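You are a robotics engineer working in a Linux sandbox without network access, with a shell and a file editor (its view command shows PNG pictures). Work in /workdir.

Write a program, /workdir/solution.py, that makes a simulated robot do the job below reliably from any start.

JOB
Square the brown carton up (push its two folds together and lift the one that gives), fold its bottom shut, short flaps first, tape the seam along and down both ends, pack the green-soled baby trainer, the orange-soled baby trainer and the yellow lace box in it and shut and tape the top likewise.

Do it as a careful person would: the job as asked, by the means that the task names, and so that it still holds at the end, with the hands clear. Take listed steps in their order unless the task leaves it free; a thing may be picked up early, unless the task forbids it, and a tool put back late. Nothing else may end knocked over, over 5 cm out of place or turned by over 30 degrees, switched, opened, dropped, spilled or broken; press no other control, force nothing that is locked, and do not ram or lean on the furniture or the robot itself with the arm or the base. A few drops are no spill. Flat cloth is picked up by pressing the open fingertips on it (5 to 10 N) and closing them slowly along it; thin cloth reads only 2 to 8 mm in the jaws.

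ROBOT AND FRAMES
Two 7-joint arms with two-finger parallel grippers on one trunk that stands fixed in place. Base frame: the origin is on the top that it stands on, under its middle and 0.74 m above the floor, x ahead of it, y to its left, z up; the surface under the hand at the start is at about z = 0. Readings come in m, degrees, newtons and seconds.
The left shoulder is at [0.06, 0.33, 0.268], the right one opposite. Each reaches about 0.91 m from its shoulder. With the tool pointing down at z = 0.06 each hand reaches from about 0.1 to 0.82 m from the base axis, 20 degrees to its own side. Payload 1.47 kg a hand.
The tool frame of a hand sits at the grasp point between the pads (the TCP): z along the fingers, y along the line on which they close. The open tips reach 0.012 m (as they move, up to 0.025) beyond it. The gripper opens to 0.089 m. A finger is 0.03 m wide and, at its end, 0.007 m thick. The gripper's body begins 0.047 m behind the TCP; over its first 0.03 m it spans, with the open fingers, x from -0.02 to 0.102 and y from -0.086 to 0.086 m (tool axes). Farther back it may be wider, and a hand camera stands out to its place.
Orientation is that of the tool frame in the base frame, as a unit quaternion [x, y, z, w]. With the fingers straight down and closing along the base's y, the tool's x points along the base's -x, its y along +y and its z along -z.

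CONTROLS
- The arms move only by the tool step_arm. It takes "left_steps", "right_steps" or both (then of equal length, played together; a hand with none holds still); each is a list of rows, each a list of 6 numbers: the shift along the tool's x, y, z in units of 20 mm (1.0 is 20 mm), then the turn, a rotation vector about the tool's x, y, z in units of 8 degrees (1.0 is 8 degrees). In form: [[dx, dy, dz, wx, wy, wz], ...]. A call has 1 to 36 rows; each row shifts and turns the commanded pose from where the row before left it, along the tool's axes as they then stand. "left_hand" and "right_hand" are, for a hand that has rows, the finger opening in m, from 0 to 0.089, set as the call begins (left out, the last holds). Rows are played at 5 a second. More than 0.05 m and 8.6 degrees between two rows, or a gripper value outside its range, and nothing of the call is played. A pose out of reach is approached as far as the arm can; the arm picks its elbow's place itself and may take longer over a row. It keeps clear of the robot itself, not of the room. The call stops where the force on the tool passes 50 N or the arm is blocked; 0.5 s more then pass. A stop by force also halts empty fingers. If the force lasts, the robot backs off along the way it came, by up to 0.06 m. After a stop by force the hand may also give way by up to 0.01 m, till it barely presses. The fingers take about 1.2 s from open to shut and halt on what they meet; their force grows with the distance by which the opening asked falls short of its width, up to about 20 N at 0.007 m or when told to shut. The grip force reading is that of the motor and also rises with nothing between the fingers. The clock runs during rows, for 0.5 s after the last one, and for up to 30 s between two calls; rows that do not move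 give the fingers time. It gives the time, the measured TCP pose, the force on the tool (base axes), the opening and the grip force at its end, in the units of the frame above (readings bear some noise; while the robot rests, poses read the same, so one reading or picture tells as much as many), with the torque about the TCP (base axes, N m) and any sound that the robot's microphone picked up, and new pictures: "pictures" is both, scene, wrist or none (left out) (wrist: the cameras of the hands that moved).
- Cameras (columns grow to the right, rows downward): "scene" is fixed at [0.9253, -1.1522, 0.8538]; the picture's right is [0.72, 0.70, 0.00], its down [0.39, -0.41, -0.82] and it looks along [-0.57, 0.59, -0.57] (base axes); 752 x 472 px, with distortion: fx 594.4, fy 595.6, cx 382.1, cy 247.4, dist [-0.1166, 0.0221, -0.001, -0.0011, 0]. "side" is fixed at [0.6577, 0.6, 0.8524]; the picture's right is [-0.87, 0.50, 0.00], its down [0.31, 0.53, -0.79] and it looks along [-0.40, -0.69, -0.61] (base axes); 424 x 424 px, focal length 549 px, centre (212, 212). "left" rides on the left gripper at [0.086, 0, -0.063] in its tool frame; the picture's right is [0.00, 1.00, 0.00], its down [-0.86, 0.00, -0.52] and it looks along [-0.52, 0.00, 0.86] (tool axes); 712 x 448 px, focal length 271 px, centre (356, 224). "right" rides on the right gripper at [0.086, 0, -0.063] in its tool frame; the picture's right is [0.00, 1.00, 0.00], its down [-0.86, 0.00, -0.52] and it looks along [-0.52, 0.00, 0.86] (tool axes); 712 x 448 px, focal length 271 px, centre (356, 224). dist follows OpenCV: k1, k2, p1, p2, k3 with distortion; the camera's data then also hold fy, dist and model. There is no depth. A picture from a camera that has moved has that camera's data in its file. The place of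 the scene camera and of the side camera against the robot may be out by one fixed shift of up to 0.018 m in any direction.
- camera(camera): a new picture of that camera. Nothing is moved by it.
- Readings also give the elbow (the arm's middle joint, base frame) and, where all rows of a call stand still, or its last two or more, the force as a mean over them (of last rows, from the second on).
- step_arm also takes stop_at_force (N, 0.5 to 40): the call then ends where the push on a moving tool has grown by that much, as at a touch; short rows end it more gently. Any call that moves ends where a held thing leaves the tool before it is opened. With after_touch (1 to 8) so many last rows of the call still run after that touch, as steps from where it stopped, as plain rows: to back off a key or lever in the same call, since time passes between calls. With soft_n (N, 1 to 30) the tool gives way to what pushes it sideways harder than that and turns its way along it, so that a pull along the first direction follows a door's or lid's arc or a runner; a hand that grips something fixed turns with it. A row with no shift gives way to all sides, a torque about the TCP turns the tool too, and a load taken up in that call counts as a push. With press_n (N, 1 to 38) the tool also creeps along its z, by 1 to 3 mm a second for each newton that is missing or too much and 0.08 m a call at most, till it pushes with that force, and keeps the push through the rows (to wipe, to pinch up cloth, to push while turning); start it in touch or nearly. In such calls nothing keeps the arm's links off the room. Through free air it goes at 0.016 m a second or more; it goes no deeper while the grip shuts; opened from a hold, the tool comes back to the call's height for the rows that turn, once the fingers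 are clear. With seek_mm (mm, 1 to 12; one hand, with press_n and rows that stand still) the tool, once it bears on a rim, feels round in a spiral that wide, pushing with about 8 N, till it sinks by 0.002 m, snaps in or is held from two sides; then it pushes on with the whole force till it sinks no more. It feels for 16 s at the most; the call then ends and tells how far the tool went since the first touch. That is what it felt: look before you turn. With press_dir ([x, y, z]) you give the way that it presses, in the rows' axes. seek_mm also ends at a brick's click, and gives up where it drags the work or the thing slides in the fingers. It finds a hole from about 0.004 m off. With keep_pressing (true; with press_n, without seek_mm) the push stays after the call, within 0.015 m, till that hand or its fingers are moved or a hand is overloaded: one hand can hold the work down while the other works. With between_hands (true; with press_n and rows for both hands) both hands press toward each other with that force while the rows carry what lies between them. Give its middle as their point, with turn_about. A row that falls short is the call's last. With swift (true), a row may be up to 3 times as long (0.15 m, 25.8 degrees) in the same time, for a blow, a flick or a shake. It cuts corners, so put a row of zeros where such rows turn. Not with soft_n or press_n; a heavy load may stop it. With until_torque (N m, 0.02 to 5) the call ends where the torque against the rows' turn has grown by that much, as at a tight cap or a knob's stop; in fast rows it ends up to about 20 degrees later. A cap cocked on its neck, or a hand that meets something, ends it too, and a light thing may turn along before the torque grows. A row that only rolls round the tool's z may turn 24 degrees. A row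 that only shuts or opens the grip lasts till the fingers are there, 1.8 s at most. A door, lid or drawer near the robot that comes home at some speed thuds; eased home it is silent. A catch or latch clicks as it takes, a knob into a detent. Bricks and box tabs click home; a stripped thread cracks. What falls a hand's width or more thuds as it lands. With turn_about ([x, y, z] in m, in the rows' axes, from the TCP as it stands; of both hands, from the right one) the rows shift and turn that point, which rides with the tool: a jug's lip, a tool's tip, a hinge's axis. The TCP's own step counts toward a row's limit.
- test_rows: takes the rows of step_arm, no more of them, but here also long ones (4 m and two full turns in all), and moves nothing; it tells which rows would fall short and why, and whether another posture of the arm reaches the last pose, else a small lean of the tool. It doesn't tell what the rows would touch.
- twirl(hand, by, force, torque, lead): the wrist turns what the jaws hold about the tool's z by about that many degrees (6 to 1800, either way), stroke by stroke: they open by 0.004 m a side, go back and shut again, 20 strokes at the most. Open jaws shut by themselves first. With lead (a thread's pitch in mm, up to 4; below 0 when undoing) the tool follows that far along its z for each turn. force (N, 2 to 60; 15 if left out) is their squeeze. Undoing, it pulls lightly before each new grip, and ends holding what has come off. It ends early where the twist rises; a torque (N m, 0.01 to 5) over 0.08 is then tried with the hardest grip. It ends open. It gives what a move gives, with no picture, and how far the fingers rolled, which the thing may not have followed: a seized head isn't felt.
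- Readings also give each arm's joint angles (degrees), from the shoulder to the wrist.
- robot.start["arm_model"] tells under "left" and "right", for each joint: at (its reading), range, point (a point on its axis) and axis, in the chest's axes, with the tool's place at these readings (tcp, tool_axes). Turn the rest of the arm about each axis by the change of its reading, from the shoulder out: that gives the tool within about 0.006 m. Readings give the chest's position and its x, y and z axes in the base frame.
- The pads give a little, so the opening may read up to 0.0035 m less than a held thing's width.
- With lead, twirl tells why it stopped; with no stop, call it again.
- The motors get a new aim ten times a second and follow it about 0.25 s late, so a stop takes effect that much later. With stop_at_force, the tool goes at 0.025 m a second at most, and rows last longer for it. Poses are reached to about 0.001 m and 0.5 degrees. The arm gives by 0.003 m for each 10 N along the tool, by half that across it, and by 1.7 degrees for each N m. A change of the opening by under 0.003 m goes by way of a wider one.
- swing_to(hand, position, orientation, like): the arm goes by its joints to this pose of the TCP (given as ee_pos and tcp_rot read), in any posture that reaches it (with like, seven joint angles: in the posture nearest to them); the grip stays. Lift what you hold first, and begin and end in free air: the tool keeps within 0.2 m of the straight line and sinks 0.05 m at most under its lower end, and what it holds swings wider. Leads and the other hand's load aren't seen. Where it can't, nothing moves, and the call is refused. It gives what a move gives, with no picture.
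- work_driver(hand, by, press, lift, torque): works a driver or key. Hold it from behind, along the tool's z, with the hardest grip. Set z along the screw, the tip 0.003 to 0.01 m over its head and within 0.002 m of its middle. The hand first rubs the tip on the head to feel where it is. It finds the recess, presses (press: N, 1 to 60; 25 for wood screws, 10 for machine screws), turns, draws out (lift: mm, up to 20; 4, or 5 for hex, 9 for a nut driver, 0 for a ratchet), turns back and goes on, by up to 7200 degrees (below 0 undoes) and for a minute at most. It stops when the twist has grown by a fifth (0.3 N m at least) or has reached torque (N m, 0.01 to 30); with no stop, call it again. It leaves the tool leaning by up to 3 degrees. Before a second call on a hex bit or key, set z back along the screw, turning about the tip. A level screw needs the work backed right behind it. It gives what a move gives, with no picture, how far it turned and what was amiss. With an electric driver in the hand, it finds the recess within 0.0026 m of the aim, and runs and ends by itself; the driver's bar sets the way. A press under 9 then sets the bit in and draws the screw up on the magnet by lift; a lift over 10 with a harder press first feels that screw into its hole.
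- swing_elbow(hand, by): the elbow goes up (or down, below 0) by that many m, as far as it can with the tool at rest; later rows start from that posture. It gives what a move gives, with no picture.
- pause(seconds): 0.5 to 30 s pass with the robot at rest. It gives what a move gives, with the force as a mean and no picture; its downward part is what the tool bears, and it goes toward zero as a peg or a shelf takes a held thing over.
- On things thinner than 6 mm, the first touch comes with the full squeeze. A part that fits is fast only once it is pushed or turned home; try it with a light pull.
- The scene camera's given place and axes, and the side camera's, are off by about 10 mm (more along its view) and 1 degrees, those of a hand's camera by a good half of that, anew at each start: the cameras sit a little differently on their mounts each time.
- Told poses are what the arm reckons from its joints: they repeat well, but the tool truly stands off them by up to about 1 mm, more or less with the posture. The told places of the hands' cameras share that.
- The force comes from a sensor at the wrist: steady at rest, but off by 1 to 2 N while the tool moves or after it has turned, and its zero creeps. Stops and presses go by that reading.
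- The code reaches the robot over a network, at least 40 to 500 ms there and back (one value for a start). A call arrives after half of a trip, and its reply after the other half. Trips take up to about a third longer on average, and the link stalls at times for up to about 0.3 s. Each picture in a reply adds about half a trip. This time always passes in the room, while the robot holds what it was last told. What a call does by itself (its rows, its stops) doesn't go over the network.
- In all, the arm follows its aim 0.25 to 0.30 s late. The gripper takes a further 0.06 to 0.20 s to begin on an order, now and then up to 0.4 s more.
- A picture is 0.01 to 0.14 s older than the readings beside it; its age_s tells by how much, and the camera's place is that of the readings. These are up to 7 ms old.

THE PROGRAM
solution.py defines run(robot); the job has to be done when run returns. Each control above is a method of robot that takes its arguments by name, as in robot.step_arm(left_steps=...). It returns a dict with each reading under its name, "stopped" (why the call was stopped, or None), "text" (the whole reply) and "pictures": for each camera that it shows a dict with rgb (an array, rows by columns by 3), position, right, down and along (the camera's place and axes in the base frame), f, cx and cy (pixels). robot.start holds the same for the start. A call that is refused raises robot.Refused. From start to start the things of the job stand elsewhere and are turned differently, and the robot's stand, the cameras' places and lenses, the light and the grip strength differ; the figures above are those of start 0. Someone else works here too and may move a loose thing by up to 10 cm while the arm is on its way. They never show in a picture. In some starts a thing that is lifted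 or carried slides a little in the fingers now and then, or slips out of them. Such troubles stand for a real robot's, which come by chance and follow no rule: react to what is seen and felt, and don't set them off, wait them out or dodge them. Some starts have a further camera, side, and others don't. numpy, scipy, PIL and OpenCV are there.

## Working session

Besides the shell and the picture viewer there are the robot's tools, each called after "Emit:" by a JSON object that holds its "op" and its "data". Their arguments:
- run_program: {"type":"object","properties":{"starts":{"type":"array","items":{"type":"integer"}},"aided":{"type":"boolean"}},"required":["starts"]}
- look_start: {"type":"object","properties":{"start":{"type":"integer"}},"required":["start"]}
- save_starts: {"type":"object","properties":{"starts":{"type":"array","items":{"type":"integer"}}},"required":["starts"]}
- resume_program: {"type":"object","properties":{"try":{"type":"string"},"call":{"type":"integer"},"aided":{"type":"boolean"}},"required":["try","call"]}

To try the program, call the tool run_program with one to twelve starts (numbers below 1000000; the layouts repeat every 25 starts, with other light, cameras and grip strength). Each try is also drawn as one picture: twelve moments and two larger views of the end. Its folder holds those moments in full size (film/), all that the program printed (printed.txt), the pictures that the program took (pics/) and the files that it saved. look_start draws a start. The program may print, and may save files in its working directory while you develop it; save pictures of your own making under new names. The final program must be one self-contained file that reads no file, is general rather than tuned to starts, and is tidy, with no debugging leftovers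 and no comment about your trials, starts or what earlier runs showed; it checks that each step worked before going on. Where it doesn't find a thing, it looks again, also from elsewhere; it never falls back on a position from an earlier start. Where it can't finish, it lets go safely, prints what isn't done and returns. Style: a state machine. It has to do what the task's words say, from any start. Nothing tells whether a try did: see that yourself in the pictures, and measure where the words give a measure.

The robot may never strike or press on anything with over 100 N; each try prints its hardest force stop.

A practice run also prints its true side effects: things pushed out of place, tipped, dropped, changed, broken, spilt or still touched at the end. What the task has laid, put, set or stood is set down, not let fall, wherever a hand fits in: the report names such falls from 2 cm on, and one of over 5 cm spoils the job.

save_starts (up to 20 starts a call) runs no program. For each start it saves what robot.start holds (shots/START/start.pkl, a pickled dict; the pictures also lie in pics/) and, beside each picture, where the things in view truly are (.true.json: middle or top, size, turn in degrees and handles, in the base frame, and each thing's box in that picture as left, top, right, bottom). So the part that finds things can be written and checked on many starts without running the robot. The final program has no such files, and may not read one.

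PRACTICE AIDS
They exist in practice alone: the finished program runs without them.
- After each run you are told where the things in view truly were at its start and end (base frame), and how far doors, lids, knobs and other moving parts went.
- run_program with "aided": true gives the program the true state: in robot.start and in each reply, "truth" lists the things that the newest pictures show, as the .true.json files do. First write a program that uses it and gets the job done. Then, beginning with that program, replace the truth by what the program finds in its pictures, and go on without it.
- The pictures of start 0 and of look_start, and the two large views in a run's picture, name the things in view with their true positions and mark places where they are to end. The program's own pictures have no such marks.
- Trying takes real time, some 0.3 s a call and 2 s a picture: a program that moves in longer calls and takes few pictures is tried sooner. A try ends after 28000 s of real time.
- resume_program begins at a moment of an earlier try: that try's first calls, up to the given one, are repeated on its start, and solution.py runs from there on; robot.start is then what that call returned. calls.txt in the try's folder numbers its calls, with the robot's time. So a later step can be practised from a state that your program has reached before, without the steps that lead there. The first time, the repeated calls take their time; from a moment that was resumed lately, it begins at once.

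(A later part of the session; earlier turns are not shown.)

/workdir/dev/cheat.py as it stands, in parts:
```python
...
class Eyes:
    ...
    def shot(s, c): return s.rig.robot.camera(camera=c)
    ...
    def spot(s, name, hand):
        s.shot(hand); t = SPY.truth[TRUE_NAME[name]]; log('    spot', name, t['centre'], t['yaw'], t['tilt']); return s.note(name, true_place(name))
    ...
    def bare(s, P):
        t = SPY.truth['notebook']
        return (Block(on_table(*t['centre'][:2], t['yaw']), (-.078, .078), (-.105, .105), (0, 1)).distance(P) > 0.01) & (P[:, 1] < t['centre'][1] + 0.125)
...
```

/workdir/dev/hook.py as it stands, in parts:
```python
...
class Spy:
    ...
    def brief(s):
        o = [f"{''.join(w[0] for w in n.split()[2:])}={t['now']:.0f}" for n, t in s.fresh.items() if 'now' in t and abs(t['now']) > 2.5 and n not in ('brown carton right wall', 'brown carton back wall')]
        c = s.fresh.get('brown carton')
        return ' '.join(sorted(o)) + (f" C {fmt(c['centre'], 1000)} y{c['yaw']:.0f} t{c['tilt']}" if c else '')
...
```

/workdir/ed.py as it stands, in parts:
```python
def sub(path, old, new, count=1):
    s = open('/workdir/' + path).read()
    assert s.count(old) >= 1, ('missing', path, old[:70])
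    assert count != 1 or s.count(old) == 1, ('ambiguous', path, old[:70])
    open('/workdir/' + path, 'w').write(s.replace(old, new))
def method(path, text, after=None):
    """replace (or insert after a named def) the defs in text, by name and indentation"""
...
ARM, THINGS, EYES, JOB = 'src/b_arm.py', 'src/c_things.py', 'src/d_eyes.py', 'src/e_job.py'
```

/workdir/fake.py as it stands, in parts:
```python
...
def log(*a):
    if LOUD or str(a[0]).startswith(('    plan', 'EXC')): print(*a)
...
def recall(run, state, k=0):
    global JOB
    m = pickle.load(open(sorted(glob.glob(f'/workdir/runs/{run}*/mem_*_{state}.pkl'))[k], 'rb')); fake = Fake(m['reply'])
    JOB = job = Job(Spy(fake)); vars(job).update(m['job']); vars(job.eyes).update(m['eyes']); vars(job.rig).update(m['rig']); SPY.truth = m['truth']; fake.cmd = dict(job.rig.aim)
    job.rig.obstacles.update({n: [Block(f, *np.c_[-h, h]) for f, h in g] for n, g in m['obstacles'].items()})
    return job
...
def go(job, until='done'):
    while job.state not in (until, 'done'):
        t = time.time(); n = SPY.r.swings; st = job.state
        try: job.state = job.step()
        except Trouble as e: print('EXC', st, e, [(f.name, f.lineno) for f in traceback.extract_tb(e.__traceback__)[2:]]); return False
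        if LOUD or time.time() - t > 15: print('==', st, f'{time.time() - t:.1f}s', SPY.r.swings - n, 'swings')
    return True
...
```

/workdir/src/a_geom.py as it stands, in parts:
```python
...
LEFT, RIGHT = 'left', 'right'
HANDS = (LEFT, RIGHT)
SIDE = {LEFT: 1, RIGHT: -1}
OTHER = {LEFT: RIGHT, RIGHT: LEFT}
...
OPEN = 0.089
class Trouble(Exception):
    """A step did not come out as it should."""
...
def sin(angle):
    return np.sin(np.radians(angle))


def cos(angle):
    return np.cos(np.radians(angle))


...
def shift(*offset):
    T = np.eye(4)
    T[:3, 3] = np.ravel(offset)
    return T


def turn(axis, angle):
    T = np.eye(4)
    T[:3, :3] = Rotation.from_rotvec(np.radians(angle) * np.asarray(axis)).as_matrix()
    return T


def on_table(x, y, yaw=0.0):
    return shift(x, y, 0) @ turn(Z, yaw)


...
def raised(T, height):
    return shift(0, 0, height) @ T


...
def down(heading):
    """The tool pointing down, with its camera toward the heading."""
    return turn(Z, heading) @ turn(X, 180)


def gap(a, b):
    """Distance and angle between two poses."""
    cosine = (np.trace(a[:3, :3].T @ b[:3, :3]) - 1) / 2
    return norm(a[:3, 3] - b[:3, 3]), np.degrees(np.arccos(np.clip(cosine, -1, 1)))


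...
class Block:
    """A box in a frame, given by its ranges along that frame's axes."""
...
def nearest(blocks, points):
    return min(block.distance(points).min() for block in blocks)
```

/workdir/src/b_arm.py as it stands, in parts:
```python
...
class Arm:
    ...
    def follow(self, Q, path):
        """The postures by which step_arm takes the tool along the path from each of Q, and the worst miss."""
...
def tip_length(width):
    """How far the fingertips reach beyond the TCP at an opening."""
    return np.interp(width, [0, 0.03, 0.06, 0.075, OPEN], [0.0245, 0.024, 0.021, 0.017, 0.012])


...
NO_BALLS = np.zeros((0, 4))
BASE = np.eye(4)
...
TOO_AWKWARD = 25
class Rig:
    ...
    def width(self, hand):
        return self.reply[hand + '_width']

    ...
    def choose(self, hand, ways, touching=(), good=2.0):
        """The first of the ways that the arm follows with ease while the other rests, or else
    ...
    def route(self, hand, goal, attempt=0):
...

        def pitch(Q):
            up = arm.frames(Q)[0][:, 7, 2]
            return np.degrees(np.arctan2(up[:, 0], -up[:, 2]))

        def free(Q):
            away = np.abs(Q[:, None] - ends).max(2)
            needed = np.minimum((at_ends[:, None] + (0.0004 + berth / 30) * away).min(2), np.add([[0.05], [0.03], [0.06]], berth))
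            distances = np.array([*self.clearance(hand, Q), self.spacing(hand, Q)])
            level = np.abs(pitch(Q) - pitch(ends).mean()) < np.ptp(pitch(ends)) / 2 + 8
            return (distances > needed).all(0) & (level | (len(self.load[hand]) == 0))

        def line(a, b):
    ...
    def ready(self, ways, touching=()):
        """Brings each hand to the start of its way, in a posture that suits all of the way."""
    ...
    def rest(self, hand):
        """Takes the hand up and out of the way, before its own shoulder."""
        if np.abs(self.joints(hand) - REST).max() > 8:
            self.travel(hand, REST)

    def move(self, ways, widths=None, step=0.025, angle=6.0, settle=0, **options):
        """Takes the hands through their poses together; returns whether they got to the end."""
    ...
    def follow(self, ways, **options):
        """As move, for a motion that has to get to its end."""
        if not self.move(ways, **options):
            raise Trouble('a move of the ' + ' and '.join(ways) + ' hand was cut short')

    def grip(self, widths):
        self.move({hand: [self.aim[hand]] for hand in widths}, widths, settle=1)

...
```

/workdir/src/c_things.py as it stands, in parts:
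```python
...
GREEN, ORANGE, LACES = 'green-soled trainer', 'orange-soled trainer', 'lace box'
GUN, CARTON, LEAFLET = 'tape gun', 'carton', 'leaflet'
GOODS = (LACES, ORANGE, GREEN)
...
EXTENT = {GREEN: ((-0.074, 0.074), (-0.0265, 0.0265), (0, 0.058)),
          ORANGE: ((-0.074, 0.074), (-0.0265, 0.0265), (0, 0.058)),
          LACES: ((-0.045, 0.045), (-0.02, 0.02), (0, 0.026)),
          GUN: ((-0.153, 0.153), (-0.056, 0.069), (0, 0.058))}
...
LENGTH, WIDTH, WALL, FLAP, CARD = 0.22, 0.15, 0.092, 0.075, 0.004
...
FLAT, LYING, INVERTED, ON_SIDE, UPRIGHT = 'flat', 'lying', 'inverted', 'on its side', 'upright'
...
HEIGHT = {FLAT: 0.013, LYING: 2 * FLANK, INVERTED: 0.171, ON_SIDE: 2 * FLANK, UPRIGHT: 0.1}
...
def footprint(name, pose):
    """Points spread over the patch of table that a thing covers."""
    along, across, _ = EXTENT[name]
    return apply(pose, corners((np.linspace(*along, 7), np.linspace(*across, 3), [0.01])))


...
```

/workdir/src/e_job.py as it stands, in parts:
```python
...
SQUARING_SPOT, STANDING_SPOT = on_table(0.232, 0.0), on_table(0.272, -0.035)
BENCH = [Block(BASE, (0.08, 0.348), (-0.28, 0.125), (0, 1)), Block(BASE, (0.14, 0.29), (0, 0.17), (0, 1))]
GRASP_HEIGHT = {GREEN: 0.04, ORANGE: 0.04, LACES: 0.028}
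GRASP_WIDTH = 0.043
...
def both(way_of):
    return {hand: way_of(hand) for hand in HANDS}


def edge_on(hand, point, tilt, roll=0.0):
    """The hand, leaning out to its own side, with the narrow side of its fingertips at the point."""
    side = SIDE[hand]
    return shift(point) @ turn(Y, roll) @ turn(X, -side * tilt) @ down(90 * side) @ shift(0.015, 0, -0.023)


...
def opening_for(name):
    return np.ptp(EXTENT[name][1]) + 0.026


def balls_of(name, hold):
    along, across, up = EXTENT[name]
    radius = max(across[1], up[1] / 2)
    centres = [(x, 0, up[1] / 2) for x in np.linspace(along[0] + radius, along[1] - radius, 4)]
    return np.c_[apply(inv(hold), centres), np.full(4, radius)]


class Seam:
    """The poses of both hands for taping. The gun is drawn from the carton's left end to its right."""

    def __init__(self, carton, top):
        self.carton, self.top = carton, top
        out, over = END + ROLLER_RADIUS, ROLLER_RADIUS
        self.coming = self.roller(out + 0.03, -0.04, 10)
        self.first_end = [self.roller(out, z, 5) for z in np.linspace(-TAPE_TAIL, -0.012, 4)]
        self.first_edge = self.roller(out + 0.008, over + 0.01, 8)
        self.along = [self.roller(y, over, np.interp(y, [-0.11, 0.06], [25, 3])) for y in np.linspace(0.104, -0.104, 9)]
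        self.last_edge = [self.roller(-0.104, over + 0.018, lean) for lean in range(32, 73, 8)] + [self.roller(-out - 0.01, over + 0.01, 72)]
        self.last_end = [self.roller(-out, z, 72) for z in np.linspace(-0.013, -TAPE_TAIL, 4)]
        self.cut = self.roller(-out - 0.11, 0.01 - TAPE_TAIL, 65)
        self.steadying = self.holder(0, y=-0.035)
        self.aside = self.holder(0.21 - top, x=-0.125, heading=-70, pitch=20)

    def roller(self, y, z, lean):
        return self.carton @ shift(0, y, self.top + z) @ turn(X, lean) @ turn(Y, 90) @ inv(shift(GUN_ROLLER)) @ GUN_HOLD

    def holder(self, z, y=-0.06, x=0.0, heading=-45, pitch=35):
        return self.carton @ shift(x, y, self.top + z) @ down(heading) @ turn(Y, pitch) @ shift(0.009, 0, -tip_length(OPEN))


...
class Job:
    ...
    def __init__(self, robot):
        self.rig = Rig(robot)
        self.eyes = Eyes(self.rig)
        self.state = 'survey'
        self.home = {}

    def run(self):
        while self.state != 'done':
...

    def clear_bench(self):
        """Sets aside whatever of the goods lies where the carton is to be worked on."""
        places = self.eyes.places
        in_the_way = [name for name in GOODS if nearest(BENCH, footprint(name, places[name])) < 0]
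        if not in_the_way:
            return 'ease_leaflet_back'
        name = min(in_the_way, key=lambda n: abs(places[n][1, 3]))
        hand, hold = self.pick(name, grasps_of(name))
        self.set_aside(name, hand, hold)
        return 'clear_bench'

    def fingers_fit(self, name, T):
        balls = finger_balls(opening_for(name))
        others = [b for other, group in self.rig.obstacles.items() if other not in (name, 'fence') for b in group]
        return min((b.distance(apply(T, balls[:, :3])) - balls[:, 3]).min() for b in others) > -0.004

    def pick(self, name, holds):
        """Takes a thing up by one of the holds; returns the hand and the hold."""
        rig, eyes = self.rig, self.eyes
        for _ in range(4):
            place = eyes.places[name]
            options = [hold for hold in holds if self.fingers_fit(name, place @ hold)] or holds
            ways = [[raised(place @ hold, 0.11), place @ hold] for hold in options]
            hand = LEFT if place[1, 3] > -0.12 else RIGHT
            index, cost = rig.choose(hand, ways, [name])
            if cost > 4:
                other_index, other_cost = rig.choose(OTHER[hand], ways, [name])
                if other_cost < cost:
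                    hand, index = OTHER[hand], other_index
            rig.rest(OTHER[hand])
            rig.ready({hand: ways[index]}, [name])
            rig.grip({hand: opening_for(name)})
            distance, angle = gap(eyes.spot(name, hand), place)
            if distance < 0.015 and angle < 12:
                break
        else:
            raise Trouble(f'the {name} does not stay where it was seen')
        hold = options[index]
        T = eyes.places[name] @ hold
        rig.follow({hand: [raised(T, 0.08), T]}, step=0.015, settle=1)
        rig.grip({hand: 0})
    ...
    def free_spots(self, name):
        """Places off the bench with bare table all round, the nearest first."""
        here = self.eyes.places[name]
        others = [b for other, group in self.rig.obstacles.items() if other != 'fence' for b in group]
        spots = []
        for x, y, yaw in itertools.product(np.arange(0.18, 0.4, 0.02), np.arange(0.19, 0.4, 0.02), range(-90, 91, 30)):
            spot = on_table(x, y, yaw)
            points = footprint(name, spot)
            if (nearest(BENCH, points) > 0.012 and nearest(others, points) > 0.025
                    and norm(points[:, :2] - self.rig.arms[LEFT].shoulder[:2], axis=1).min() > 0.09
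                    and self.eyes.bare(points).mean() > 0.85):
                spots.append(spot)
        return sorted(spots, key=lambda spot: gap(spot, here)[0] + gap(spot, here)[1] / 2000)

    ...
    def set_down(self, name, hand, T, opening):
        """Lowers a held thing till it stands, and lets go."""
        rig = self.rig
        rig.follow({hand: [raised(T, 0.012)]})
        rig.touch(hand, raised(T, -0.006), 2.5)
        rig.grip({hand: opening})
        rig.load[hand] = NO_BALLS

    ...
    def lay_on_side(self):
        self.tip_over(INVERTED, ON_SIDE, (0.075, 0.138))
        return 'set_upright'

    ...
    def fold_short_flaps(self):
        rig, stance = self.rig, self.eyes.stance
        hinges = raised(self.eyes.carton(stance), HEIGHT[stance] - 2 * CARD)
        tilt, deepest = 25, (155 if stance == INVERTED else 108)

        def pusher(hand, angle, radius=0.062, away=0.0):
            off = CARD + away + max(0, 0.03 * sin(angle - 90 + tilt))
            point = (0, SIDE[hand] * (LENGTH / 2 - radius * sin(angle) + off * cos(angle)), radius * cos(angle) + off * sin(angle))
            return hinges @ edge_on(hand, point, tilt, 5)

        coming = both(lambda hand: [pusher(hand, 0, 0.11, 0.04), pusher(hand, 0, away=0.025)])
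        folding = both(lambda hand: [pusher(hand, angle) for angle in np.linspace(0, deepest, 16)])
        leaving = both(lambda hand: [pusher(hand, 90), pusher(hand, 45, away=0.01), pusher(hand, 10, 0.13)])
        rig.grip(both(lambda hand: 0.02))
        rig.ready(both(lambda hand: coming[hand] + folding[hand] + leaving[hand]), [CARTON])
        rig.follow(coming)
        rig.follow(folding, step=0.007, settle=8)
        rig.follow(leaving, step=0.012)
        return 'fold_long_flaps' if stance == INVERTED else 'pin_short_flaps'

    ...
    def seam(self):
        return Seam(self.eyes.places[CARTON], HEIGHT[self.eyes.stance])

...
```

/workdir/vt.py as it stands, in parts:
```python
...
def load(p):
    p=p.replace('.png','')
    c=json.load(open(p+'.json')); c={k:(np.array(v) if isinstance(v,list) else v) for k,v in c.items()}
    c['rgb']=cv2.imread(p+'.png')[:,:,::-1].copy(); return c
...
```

```bash
cd /workdir && python3 - <<'EOF'
from ed import *
sub(JOB, "GRASP_HEIGHT = {GREEN: 0.04, ORANGE: 0.04, LACES: 0.028}", "GRASP_HEIGHT = {GREEN: 0.044, ORANGE: 0.044, LACES: 0.028}")
method(JOB, '''
def grasps_of(name, along=None, pitches=(0, 15, -15, 30, -30, 45), headings=(0, 180)):
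    """Poses of the tool in a thing's frame that hold it across its width, the plainest first."""
    along = along or ((0,) if name == LACES else (-0.015, 0.005, -0.035))
    return [shift(x, 0, GRASP_HEIGHT[name]) @ down(heading) @ turn(Y, pitch)
            for pitch in pitches for x in along for heading in headings]
''')
sub(JOB, "class Seam:", '''class Berth:
    """Where one of the goods goes in the carton, and how it has to be held to get there.

    Between the flaps the hand only fits near the middle, with its camera along the seam. So it leans
    to set a thing down toward one side, and then pushes it on to the wall.
    """

    def __init__(self, name, side, y, along, pitches):
        self.name, self.side, self.y = name, side, y
        self.holds = grasps_of(name, (along,), pitches, (0,))

    def tool(self, carton, hold):
        lean, half_width = 20 * abs(self.side), EXTENT[self.name][1][1]
        level = turn(Z, -90) @ hold
        height = 2 * CARD + level[2, 3] * cos(lean) + half_width * sin(lean)
        return (carton @ shift(0.019 * self.side or 0.006, self.y + level[1, 3], height) @ turn(Y, -lean * self.side)
                @ shift(-level[:3, 3]) @ level)

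    def pushing(self, carton):
        last = WIDTH / 2 - np.ptp(EXTENT[self.name][1]) - 0.008
        return [carton @ shift(self.side * x, min(self.y, 0.052), z) @ turn(Y, -self.side * lean) @ down(-90)
                @ turn(Y, -5) @ shift(0, 0, -tip_length(0))
                for x, z, lean in ((last - 0.024, 0.08, 3), (last - 0.024, 0.013, 3), (last, 0.013, 14), (last - 0.01, 0.02, 8))]


BERTHS = [Berth(LACES, 1, 0.06, 0.018, (-8, 0, -18)), Berth(ORANGE, -1, 0.03, -0.006, (-5, 3, -18)),
          Berth(GREEN, 0, -0.03, -0.02, (20, 14, 26))]


class Seam:''')
method(JOB, '''
    def pack(self):
        rig, eyes = self.rig, self.eyes
        berth = next((berth for berth in BERTHS if berth.name not in self.packed), None)
        if berth is None:
            return 'fold_short_flaps'
        carton = eyes.carton(UPRIGHT)
        hand, hold = self.pick(berth.name, berth.holds + [turn(Z, 180) @ hold for hold in berth.holds if berth.name == LACES])
        T = berth.tool(carton, hold if hold[0, 0] > 0 else turn(Z, 180) @ hold)
        pushing = berth.pushing(carton) if berth.side else []
        rig.ready({hand: [raised(T, 0.19), T, *pushing]}, [CARTON])
        rig.move({hand: [raised(T, -0.006)]}, step=0.005, stop_at_force=3)
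        rig.grip({hand: rig.width(hand) + 0.012})
        rig.load[hand] = NO_BALLS
        rig.follow({hand: [raised(T, 0.06)]}, step=0.008)
        eyes.spot(berth.name, hand)
        if pushing:
            rig.grip({hand: 0})
            rig.follow({hand: pushing}, step=0.006, angle=3)
        rig.follow({hand: [raised(rig.aim[hand], 0.22 - rig.aim[hand][2, 3])]})
        eyes.spot(berth.name, hand)
        del rig.obstacles[berth.name]
        self.packed.append(berth.name)
        return 'pack'
''', after='set_upright')
sub(JOB, "        self.home = {}\n", "        self.home = {}\n        self.packed = []\n")
EOF
cat > tmp/s2.py <<'EOF'
import fake
from fake import *
job = recall('047', 'pack'); fake.LOUD = True; fake.PLAN_LIMIT = 1
if os.environ['P'] == '1': job.packed = [LACES]
go(job, 'fold_short_flaps')
EOF
./par tmp/s2.py | grep -v 'spot\|carton'
```

```text
    plan pick 6.9 mut 265 | l 134,-38,-35,159,155,-48,-5 o/r 44,26 lim 16
   !! pick:158 l own 44 room 27 mut 265 lim 16 q 147,-15,-56,165,153,-19,-8
   !! pick:159 l own 44 room 46 mut 265 lim 16 q 147,-15,-56,165,153,-19,-8
   !! pick:160 l own 44 room 32 mut 266 lim 16 q 135,-32,-40,162,154,-39,-5
EXC pack the left arm has no free way [('pack', 337), ('ready', 346), ('travel', 335)]
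  15 st l 253,1,72 F -0,-0,1 w42 |  touch
== pack 0.9s 6 swings
    plan pick 24.0 mut 429 | l 164,49,-152,163,-162,-51,-160 o/r 21,52 lim 9
   !! pick:150 l own 33 room 52 mut 432 lim 11 q 164,49,-152,163,-162,-51,-160
   !! pick:158 l own 21 room 39 mut 429 lim 9 q 160,29,-138,172,-154,-22,-160
   !! pick:159 l own 21 room 40 mut 433 lim 9 q 160,29,-138,172,-154,-22,-160
   !! pick:160 l own 24 room 47 mut 429 lim 10 q 164,44,-148,167,-159,-42,-160
EXC pack the left arm has no free way [('pack', 337), ('ready', 346), ('travel', 335)]
```

```bash
cd /workdir && python3 - <<'EOF'
from ed import *
sub(ARM, """            level = np.abs(pitch(Q) - pitch(ends).mean()) < np.ptp(pitch(ends)) / 2 + 8
            return (distances > needed).all(0) & (level | (len(self.load[hand]) == 0))
""", """            tipped = np.abs(pitch(Q) - pitch(ends).mean()) - np.ptp(pitch(ends)) / 2
            return (distances > needed).all(0) & (tipped * lever < 2)
""")
sub(ARM, "\n\n        def pitch(Q):", "\n        lever = norm(self.load[hand][:, :3], axis=1).max(initial=0)\n\n        def pitch(Q):")
method(JOB, '''
    def clear_bench(self):
        """Sets aside whatever of the goods lies where the carton is to be worked on."""
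        places = self.eyes.places
        in_the_way = [name for name in GOODS if nearest(BENCH, footprint(name, places[name])) < 0]
        if not in_the_way:
            return 'ease_leaflet_back'
        self.set_aside(min(in_the_way, key=lambda name: abs(places[name][1, 3])), BENCH)
        return 'clear_bench'

    def easiest_hold(self, name, place, holds, hands=HANDS):
        """Which hand takes a thing most easily by which of the holds: (cost, hand, hold)."""
        holds = [hold for hold in holds if self.fingers_fit(name, place @ hold)]
        ways = [[raised(place @ hold, 0.1), place @ hold] for hold in holds]
        best = np.inf, None, None
        for hand in sorted(hands, key=lambda hand: -SIDE[hand] * place[1, 3]):
            if holds and best[0] > 3:
                index, cost = self.rig.choose(hand, ways, [name])
                best = min(best, (cost, hand, holds[index]), key=lambda option: option[0])
        return best

    def pick(self, name, hand, hold):
        rig, eyes = self.rig, self.eyes
        place = eyes.places[name]
        rig.rest(OTHER[hand])
        rig.ready({hand: [raised(place @ hold, 0.1), place @ hold]}, [name])
        rig.grip({hand: opening_for(name)})
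        distance, angle = gap(eyes.spot(name, hand), place)
        if distance > 0.015 or angle > 12:
            raise Trouble(f'the {name} is not where it was')
        T = eyes.places[name] @ hold
        rig.follow({hand: [raised(T, 0.08), T]}, step=0.015, settle=1)
        rig.grip({hand: 0})
        rig.load[hand] = balls_of(name, hold)
        del rig.obstacles[name]
        rig.follow({hand: [raised(T, 0.07)]}, step=0.015)
        if abs(rig.width(hand) - GRASP_WIDTH) > 0.016:
            raise Trouble(f'the {name} is not in the hand')

    def free_spots(self, name, taken):
        """Places with bare table all round, the nearest first."""
        here = self.eyes.places[name]
        others = [b for other, group in self.rig.obstacles.items() if other not in (name, 'fence') for b in group]
        spots = []
        for x, y, yaw in itertools.product(np.arange(0.18, 0.43, 0.02), np.arange(0.13, 0.4, 0.02), range(-180, 180, 30)):
            spot = on_table(x, y, yaw)
            points = footprint(name, spot)
            if (all(b.distance(points).min() > 0.012 for b in taken) and nearest(others, points) > 0.025
                    and norm(points[:, :2] - self.rig.arms[LEFT].shoulder[:2], axis=1).min() > 0.09
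                    and self.eyes.bare(points).mean() > 0.85):
                spots.append(spot)
        return sorted(spots, key=lambda spot: gap(spot, HANDY_SPOT)[0] + gap(spot, HANDY_SPOT)[1] / 1000)

    def set_aside(self, name, taken=()):
        """Moves one of the goods to a free spot, if it can to one from where it is easy to pack."""
        rig = self.rig
        cost, hand, hold = self.easiest_hold(name, self.eyes.places[name], grasps_of(name))
        if cost > TOO_AWKWARD:
            raise Trouble(f'no hand gets at the {name}')
        best = np.inf, None
        for spot in self.free_spots(name, taken)[:120]:
            cost = 3 * self.easiest_hold(name, spot, [hold], [hand])[0]
            if cost < best[0]:
                cost += min(self.easiest_hold(name, spot, BERTHS[name].holds, [LEFT])[0], 10)
                best = min(best, (cost, spot), key=lambda option: option[0])
            if best[0] < 7:
                break
        if best[0] > 3 * TOO_AWKWARD:
            raise Trouble(f'there is no room for the {name}')
        T = best[1] @ hold
        self.pick(name, hand, hold)
        rig.ready({hand: [raised(T, 0.09), T]})
        self.set_down(name, hand, T, opening_for(name))
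        rig.follow({hand: [raised(T, 0.1)]})
        self.eyes.places[name] = best[1]
        self.eyes.spot(name, hand)

    def pack(self):
        rig, eyes, hand = self.rig, self.eyes, LEFT
        name = next((name for name in GOODS if name not in self.packed), None)
        if name is None:
            return 'fold_short_flaps'
        berth, carton = BERTHS[name], eyes.carton(UPRIGHT)
        cost, _, hold = self.easiest_hold(name, eyes.places[name], berth.holds, [hand])
        if cost > 5:
            self.set_aside(name)
            return 'pack'
        self.pick(name, hand, hold)
        T, pushing = berth.tool(carton, hold), berth.pushing(carton)
        rig.ready({hand: [raised(T, 0.19), T, *pushing]}, [CARTON])
        rig.move({hand: [raised(T, -0.006)]}, step=0.0055, stop_at_force=3)
        rig.grip({hand: rig.width(hand) + 0.012})
        rig.load[hand] = NO_BALLS
        rig.follow({hand: [raised(T, 0.06)]}, step=0.008)
        eyes.spot(name, hand)
        if pushing:
            rig.grip({hand: 0})
            rig.follow({hand: pushing}, step=0.006, angle=3)
        rig.follow({hand: [raised(rig.aim[hand], 0.22 - rig.aim[hand][2, 3])]})
        eyes.spot(name, hand)
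        del rig.obstacles[name]
        self.packed.append(name)
        return 'pack'
''', after='fingers_fit')
sub(JOB, "        here = self.eyes.places[name]\n        others", "        others")
sub(JOB, "BENCH = [Block(BASE, (0.08, 0.348), (-0.28, 0.125), (0, 1)), Block(BASE, (0.14, 0.29), (0, 0.17), (0, 1))]",
 "BENCH = [Block(BASE, (0.1, 0.365), (-0.28, 0.125), (0, 1)), Block(BASE, (0.16, 0.305), (0, 0.17), (0, 1))]\nHANDY_SPOT = on_table(0.35, 0.2)")
sub(JOB, """BERTHS = [Berth(LACES, 1, 0.06, 0.018, (-8, 0, -18)), Berth(ORANGE, -1, 0.03, -0.006, (-5, 3, -18)),
          Berth(GREEN, 0, -0.03, -0.02, (20, 14, 26))]""", """BERTHS = {LACES: Berth(LACES, 1, 0.06, 0.018, (-8, 0, -18)), ORANGE: Berth(ORANGE, -1, 0.03, -0.006, (-5, 3, -18)),
          GREEN: Berth(GREEN, 0, -0.03, -0.02, (20, 14, 26))}""")
sub(JOB, "        self.holds = grasps_of(name, (along,), pitches, (0,))\n", "        self.holds = grasps_of(name, (along,), pitches, (0,))\n        if name == LACES:\n            self.holds += [turn(Z, 180) @ hold for hold in self.holds]\n")
sub(JOB, "level = turn(Z, -90) @ hold", "level = turn(Z, -90 * np.sign(hold[0, 0])) @ hold")
sub(JOB, "(last - 0.01, 0.02, 8))]", "(last - 0.01, 0.02, 8))\n                if self.side]")
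EOF
./par tmp/s2.py | grep -v 'spot\|carton\|touch' | head -30
```

```text
    plan pick 6.1 mut 278 | l 129,-39,-35,161,157,-40,-10 o/r 49,22 lim 14
== pack 3.5s 9 swings
    plan pick 1.6 mut 297 | l 112,49,-107,145,-128,-66,150 o/r 99,22 lim 25
== pack 10.9s 16 swings
== pack 1.6s 7 swings
    plan pick 1.5 mut 329 | l 96,46,-116,154,-141,-73,150 o/r 71,58 lim 22
== pack 3.9s 12 swings
    plan pick 1.2 mut 332 | l 94,-15,-45,145,138,-40,-100 o/r 114,51 lim 32
== pack 5.2s 11 swings
== pack 0.0s 0 swings
== pack 0.6s 6 swings
    plan pick 1.5 mut 329 | l 96,46,-116,154,-141,-73,150 o/r 71,58 lim 22
== pack 4.0s 12 swings
    plan pick 1.2 mut 332 | l 94,-15,-45,145,138,-40,-100 o/r 114,51 lim 32
== pack 4.4s 11 swings
== pack 0.0s 0 swings
```

```bash
cd /workdir && python3 - <<'EOF'
from ed import *
method(JOB, '''
def on_long_flap(hand, hinges, angle, radius=0.055, away=0.0, y=-0.005):
    """The shut fingers on the outside of a long flap: the left hand's is the far one."""
    off, side = CARD + away, SIDE[hand]
    x = WIDTH / 2 - radius * sin(angle) + off * cos(angle) + 0.007
    return hinges @ edge_on(hand, (side * x, side * y, 0.014 + radius * cos(angle) + off * sin(angle)), 27, side * 10)
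''', after='edge_on')
method(JOB, '''
    def pin_short_flaps(self):
        """Over the goods the short flaps do not stay down, so one hand holds them till a long flap is over them."""
        rig = self.rig
        hinges = raised(self.eyes.carton(UPRIGHT), HEIGHT[UPRIGHT] - CARD)
        pin = hinges @ shift(0.03, 0, tip_length(OPEN) - 0.014) @ down(0)

        def pusher(angle, radius=0.05, away=0.0):
            return on_long_flap(RIGHT, hinges, angle, radius, away, y=0.075)

        coming = [pusher(0, 0.13, 0.02), pusher(0, away=0.02)]
        folding = [pusher(angle) for angle in range(0, 91, 6)]
        leaving = [pusher(60), pusher(30), pusher(10, 0.14)]
        rig.grip({LEFT: OPEN, RIGHT: 0})
        rig.ready({LEFT: [raised(pin, 0.12), pin], RIGHT: coming + folding}, [CARTON])
        rig.follow({LEFT: [pin], RIGHT: coming[1:]}, step=0.005, settle=2)
        self.eyes.shot('scene'), self.eyes.shot(LEFT), log(SPY.brief())
        rig.follow({RIGHT: folding}, step=0.007, settle=4)
        rig.follow({RIGHT: leaving}, step=0.012)
        rig.follow({LEFT: [raised(pin, 0.13)]}, step=0.012)
        return 'fold_long_flaps'

    def fold_long_flaps(self):
        rig, stance = self.rig, self.eyes.stance
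        hinges = raised(self.eyes.carton(stance), HEIGHT[stance] - CARD)
        first = {LEFT: 0, RIGHT: 0 if stance == INVERTED else 40}
        coming = both(lambda hand: [shift(0, SIDE[hand] * 0.05, 0) @ on_long_flap(hand, hinges, 0, 0.12, 0.02),
                                    on_long_flap(hand, hinges, 0, 0.1, 0.02), on_long_flap(hand, hinges, first[hand], away=0.02)])
        folding = both(lambda hand: [on_long_flap(hand, hinges, angle) for angle in np.linspace(first[hand], 90, 16)])
        leaving = both(lambda hand: [on_long_flap(hand, hinges, 60), on_long_flap(hand, hinges, 30),
                                     shift(0, SIDE[hand] * 0.08, 0) @ on_long_flap(hand, hinges, 10, 0.13)])
        rig.grip(both(lambda hand: 0))
        rig.ready(both(lambda hand: coming[hand] + folding[hand] + leaving[hand]), [CARTON])
        rig.follow(coming)
        rig.follow(folding, step=0.007, settle=8)
        rig.follow(leaving, step=0.012)
        return 'take_gun'
''', after='fold_short_flaps')
sub(JOB, "else 108)", "else 106)")
EOF
python3 - <<'EOF' | grep -v 'spot\|carton\|touch'
import fake
from fake import *
job = recall('047', 'pack'); fake.LOUD = True; fake.PLAN_LIMIT = 1; job.state = 'fold_short_flaps'
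go(job, 'take_gun')
EOF
```

```text
== fold_short_flaps 0.9s 5 swings
    plan pin_short_flaps 6.7 mut 39 | l 39,-5,17,125,2,60,55 o/r 136,49 lim 47 | r 34,-47,4,151,-157,-53,-65 o/r 57,96 lim 18
bbf=90 fbf=90 lw=87 rbf=90 C 347,-35,47 y-92 t90
== pin_short_flaps 1.2s 6 swings
    plan fold_long_flaps 9.9 mut 28 | l 27,-11,3,131,34,59,105 o/r 120,44 lim 35 | r 120,-52,-24,152,140,-56,25 o/r 80,52 lim 27
   !! fold_long_flaps:424 l own 120 room 58 mut 28 lim 35 q 36,-6,11,146,49,36,100
   !! fold_long_flaps:424 r own 104 room 87 mut 28 lim 27 q 120,-30,-50,154,124,-26,23
== fold_long_flaps 1.3s 7 swings
```

```bash
cd /workdir && ls && wc -l src/*.py dev/*.py
```

```text
__pycache__
dev
ed.py
fake.py
last
lay.py
lg
mk
mont.py
off.py
par
pics
res
runs
shots
solution.py
src
start0
tmp
vt.py
zoom.py
   116 src/a_geom.py
   401 src/b_arm.py
    51 src/c_things.py
   530 src/e_job.py
    50 dev/cheat.py
    18 dev/e1.py
    18 dev/e10.py
     5 dev/e11.py
    16 dev/e12.py
    15 dev/e13.py
    20 dev/e14.py
    15 dev/e15.py
    12 dev/e16.py
    15 dev/e17.py
     4 dev/e18.py
    14 dev/e2.py
    25 dev/e3.py
    24 dev/e4.py
    24 dev/e5.py
    19 dev/e6.py
    17 dev/e7.py
    18 dev/e8.py
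    16 dev/e9.py
    74 dev/hook.py
     1 dev/mem.py
    15 dev/s1.py
    10 dev/t.py
   408 dev/xlib.py
  1951 total
```

```bash
cd /workdir && cat src/a_geom.py src/c_things.py
```

```text
"""Squares up a flat carton, shuts and tapes its bottom, packs it, and shuts and tapes its top.

Lengths are in metres and angles in degrees; a pose is a 4 x 4 matrix in the base frame.
The job is the state machine in class Job; Eyes finds things, Rig moves the arms.
"""
import itertools
import re

import cv2
import numpy as np
from numpy.linalg import inv, norm
from scipy.optimize import least_squares
from scipy.sparse.csgraph import dijkstra
from scipy.spatial.transform import Rotation

LEFT, RIGHT = 'left', 'right'
HANDS = (LEFT, RIGHT)
SIDE = {LEFT: 1, RIGHT: -1}
OTHER = {LEFT: RIGHT, RIGHT: LEFT}
X, Y, Z = np.eye(3)
OPEN = 0.089


class Trouble(Exception):
    """A step did not come out as it should."""


# ---------------------------------------------------------------- geometry

def sin(angle):
    return np.sin(np.radians(angle))


def cos(angle):
    return np.cos(np.radians(angle))


def wrap(angle, period=360):
    return (angle + period / 2) % period - period / 2


def shift(*offset):
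    T = np.eye(4)
    T[:3, 3] = np.ravel(offset)
    return T


def turn(axis, angle):
    T = np.eye(4)
    T[:3, :3] = Rotation.from_rotvec(np.radians(angle) * np.asarray(axis)).as_matrix()
    return T


def on_table(x, y, yaw=0.0):
    return shift(x, y, 0) @ turn(Z, yaw)


def yaw_of(T):
    return np.degrees(np.arctan2(T[1, 0], T[0, 0]))


def raised(T, height):
    return shift(0, 0, height) @ T


def apply(T, points):
    return np.asarray(points, float) @ T[:3, :3].T + T[:3, 3]


def down(heading):
    """The tool pointing down, with its camera toward the heading."""
    return turn(Z, heading) @ turn(X, 180)


def gap(a, b):
    """Distance and angle between two poses."""
    cosine = (np.trace(a[:3, :3].T @ b[:3, :3]) - 1) / 2
    return norm(a[:3, 3] - b[:3, 3]), np.degrees(np.arccos(np.clip(cosine, -1, 1)))


def rotation_vector(T):
    return Rotation.from_matrix(T[:3, :3]).as_rotvec(degrees=True)


def blend(a, b, share):
    T = a @ turn(rotation_vector(inv(a) @ b), share)
    T[:3, 3] += share * (b[:3, 3] - a[:3, 3])
    return T


def fill_in(ways, step, angle):
    """Cuts each hand's list of poses into short steps that the hands take together."""
    paths = {hand: [way[0]] for hand, way in ways.items()}
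    for i in range(1, max(map(len, ways.values()))):
        legs = {hand: (paths[hand][-1], way[min(i, len(way) - 1)]) for hand, way in ways.items()}
        count = max(1, int(np.ceil(max(np.max(np.divide(gap(*leg), (step, angle))) for leg in legs.values()))))
        for hand, leg in legs.items():
            paths[hand] += [blend(*leg, (k + 1) / count) for k in range(count)]
    return paths


class Block:
    """A box in a frame, given by its ranges along that frame's axes."""

    def __init__(self, frame, *ranges):
        self.frame = frame @ shift(np.mean(ranges, axis=1))
        self.back = inv(self.frame)
        self.half = np.ptp(ranges, axis=1) / 2

    def distance(self, points):
        excess = np.abs(apply(self.back, points)) - self.half
        return norm(np.maximum(excess, 0), axis=-1) + np.minimum(excess.max(-1), 0)


def nearest(blocks, points):
    return min(block.distance(points).min() for block in blocks)


# ---------------------------------------------------------------- the things

GREEN, ORANGE, LACES = 'green-soled trainer', 'orange-soled trainer', 'lace box'
GUN, CARTON, LEAFLET = 'tape gun', 'carton', 'leaflet'
GOODS = (LACES, ORANGE, GREEN)

# A thing's frame lies on the table under it. A trainer's x points to its toe, the gun's to its nose.
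EXTENT = {GREEN: ((-0.074, 0.074), (-0.0265, 0.0265), (0, 0.058)),
          ORANGE: ((-0.074, 0.074), (-0.0265, 0.0265), (0, 0.058)),
          LACES: ((-0.045, 0.045), (-0.02, 0.02), (0, 0.026)),
          GUN: ((-0.153, 0.153), (-0.056, 0.069), (0, 0.058))}

# The carton's y runs along its seams. While it lies, its frame is under the long wall that is
# lowest, its top flaps point along x, and the fold that gives is toward -y.
LENGTH, WIDTH, WALL, FLAP, CARD = 0.22, 0.15, 0.092, 0.075, 0.004
TUBE = WALL + 2 * FLAP
END, FLANK = LENGTH / 2 + CARD, WIDTH / 2 + CARD

# The stances that the carton goes through, with its reach along x and its height in each.
FLAT, LYING, INVERTED, ON_SIDE, UPRIGHT = 'flat', 'lying', 'inverted', 'on its side', 'upright'
REACH = {FLAT: TUBE / 2, LYING: TUBE / 2, INVERTED: FLANK, ON_SIDE: 0.0855, UPRIGHT: FLANK}
HEIGHT = {FLAT: 0.013, LYING: 2 * FLANK, INVERTED: 0.171, ON_SIDE: 2 * FLANK, UPRIGHT: 0.1}
SHEET = ((-TUBE / 2, TUBE / 2), (-LENGTH / 2 - WIDTH, LENGTH / 2), (0, HEIGHT[FLAT]))

GUN_ROLLER, GUN_NOSE, ROLLER_RADIUS = (0.139, -0.044, 0.029), (0.151, 0, 0), 0.012
GUN_BALLS = np.array([(0.139, -0.044, z, 0.013) for z in (0.01, 0.029, 0.048)]
                     + [(0.105, -0.015, z, 0.018) for z in (0.012, 0.044)]
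                     + [(0.035 + 0.032 * cos(a), 0.015 + 0.032 * sin(a), z, 0.024)
                        for a in range(0, 360, 45) for z in (0.016, 0.042)]
                     + [(x, -0.012, 0.029, 0.02) for x in (-0.035, -0.07)])

# The leaflet's frame is at the middle of its front edge, with x pointing in under its face.
LEAFLET_WIDTH, LEAFLET_FACE, LEAFLET_LEAN = 0.42, 0.297, 26.8


def corners(ranges):
    return np.array(list(itertools.product(*ranges)), float)


def footprint(name, pose):
    """Points spread over the patch of table that a thing covers."""
    along, across, _ = EXTENT[name]
    return apply(pose, corners((np.linspace(*along, 7), np.linspace(*across, 3), [0.01])))


def blocks_of(name, pose):
    if name == LEAFLET:
        return [Block(pose @ turn(Y, LEAFLET_LEAN), (0, 0.06), (-LEAFLET_WIDTH / 2, LEAFLET_WIDTH / 2), (0, LEAFLET_FACE))]
    return [Block(pose, *EXTENT[name])]
```

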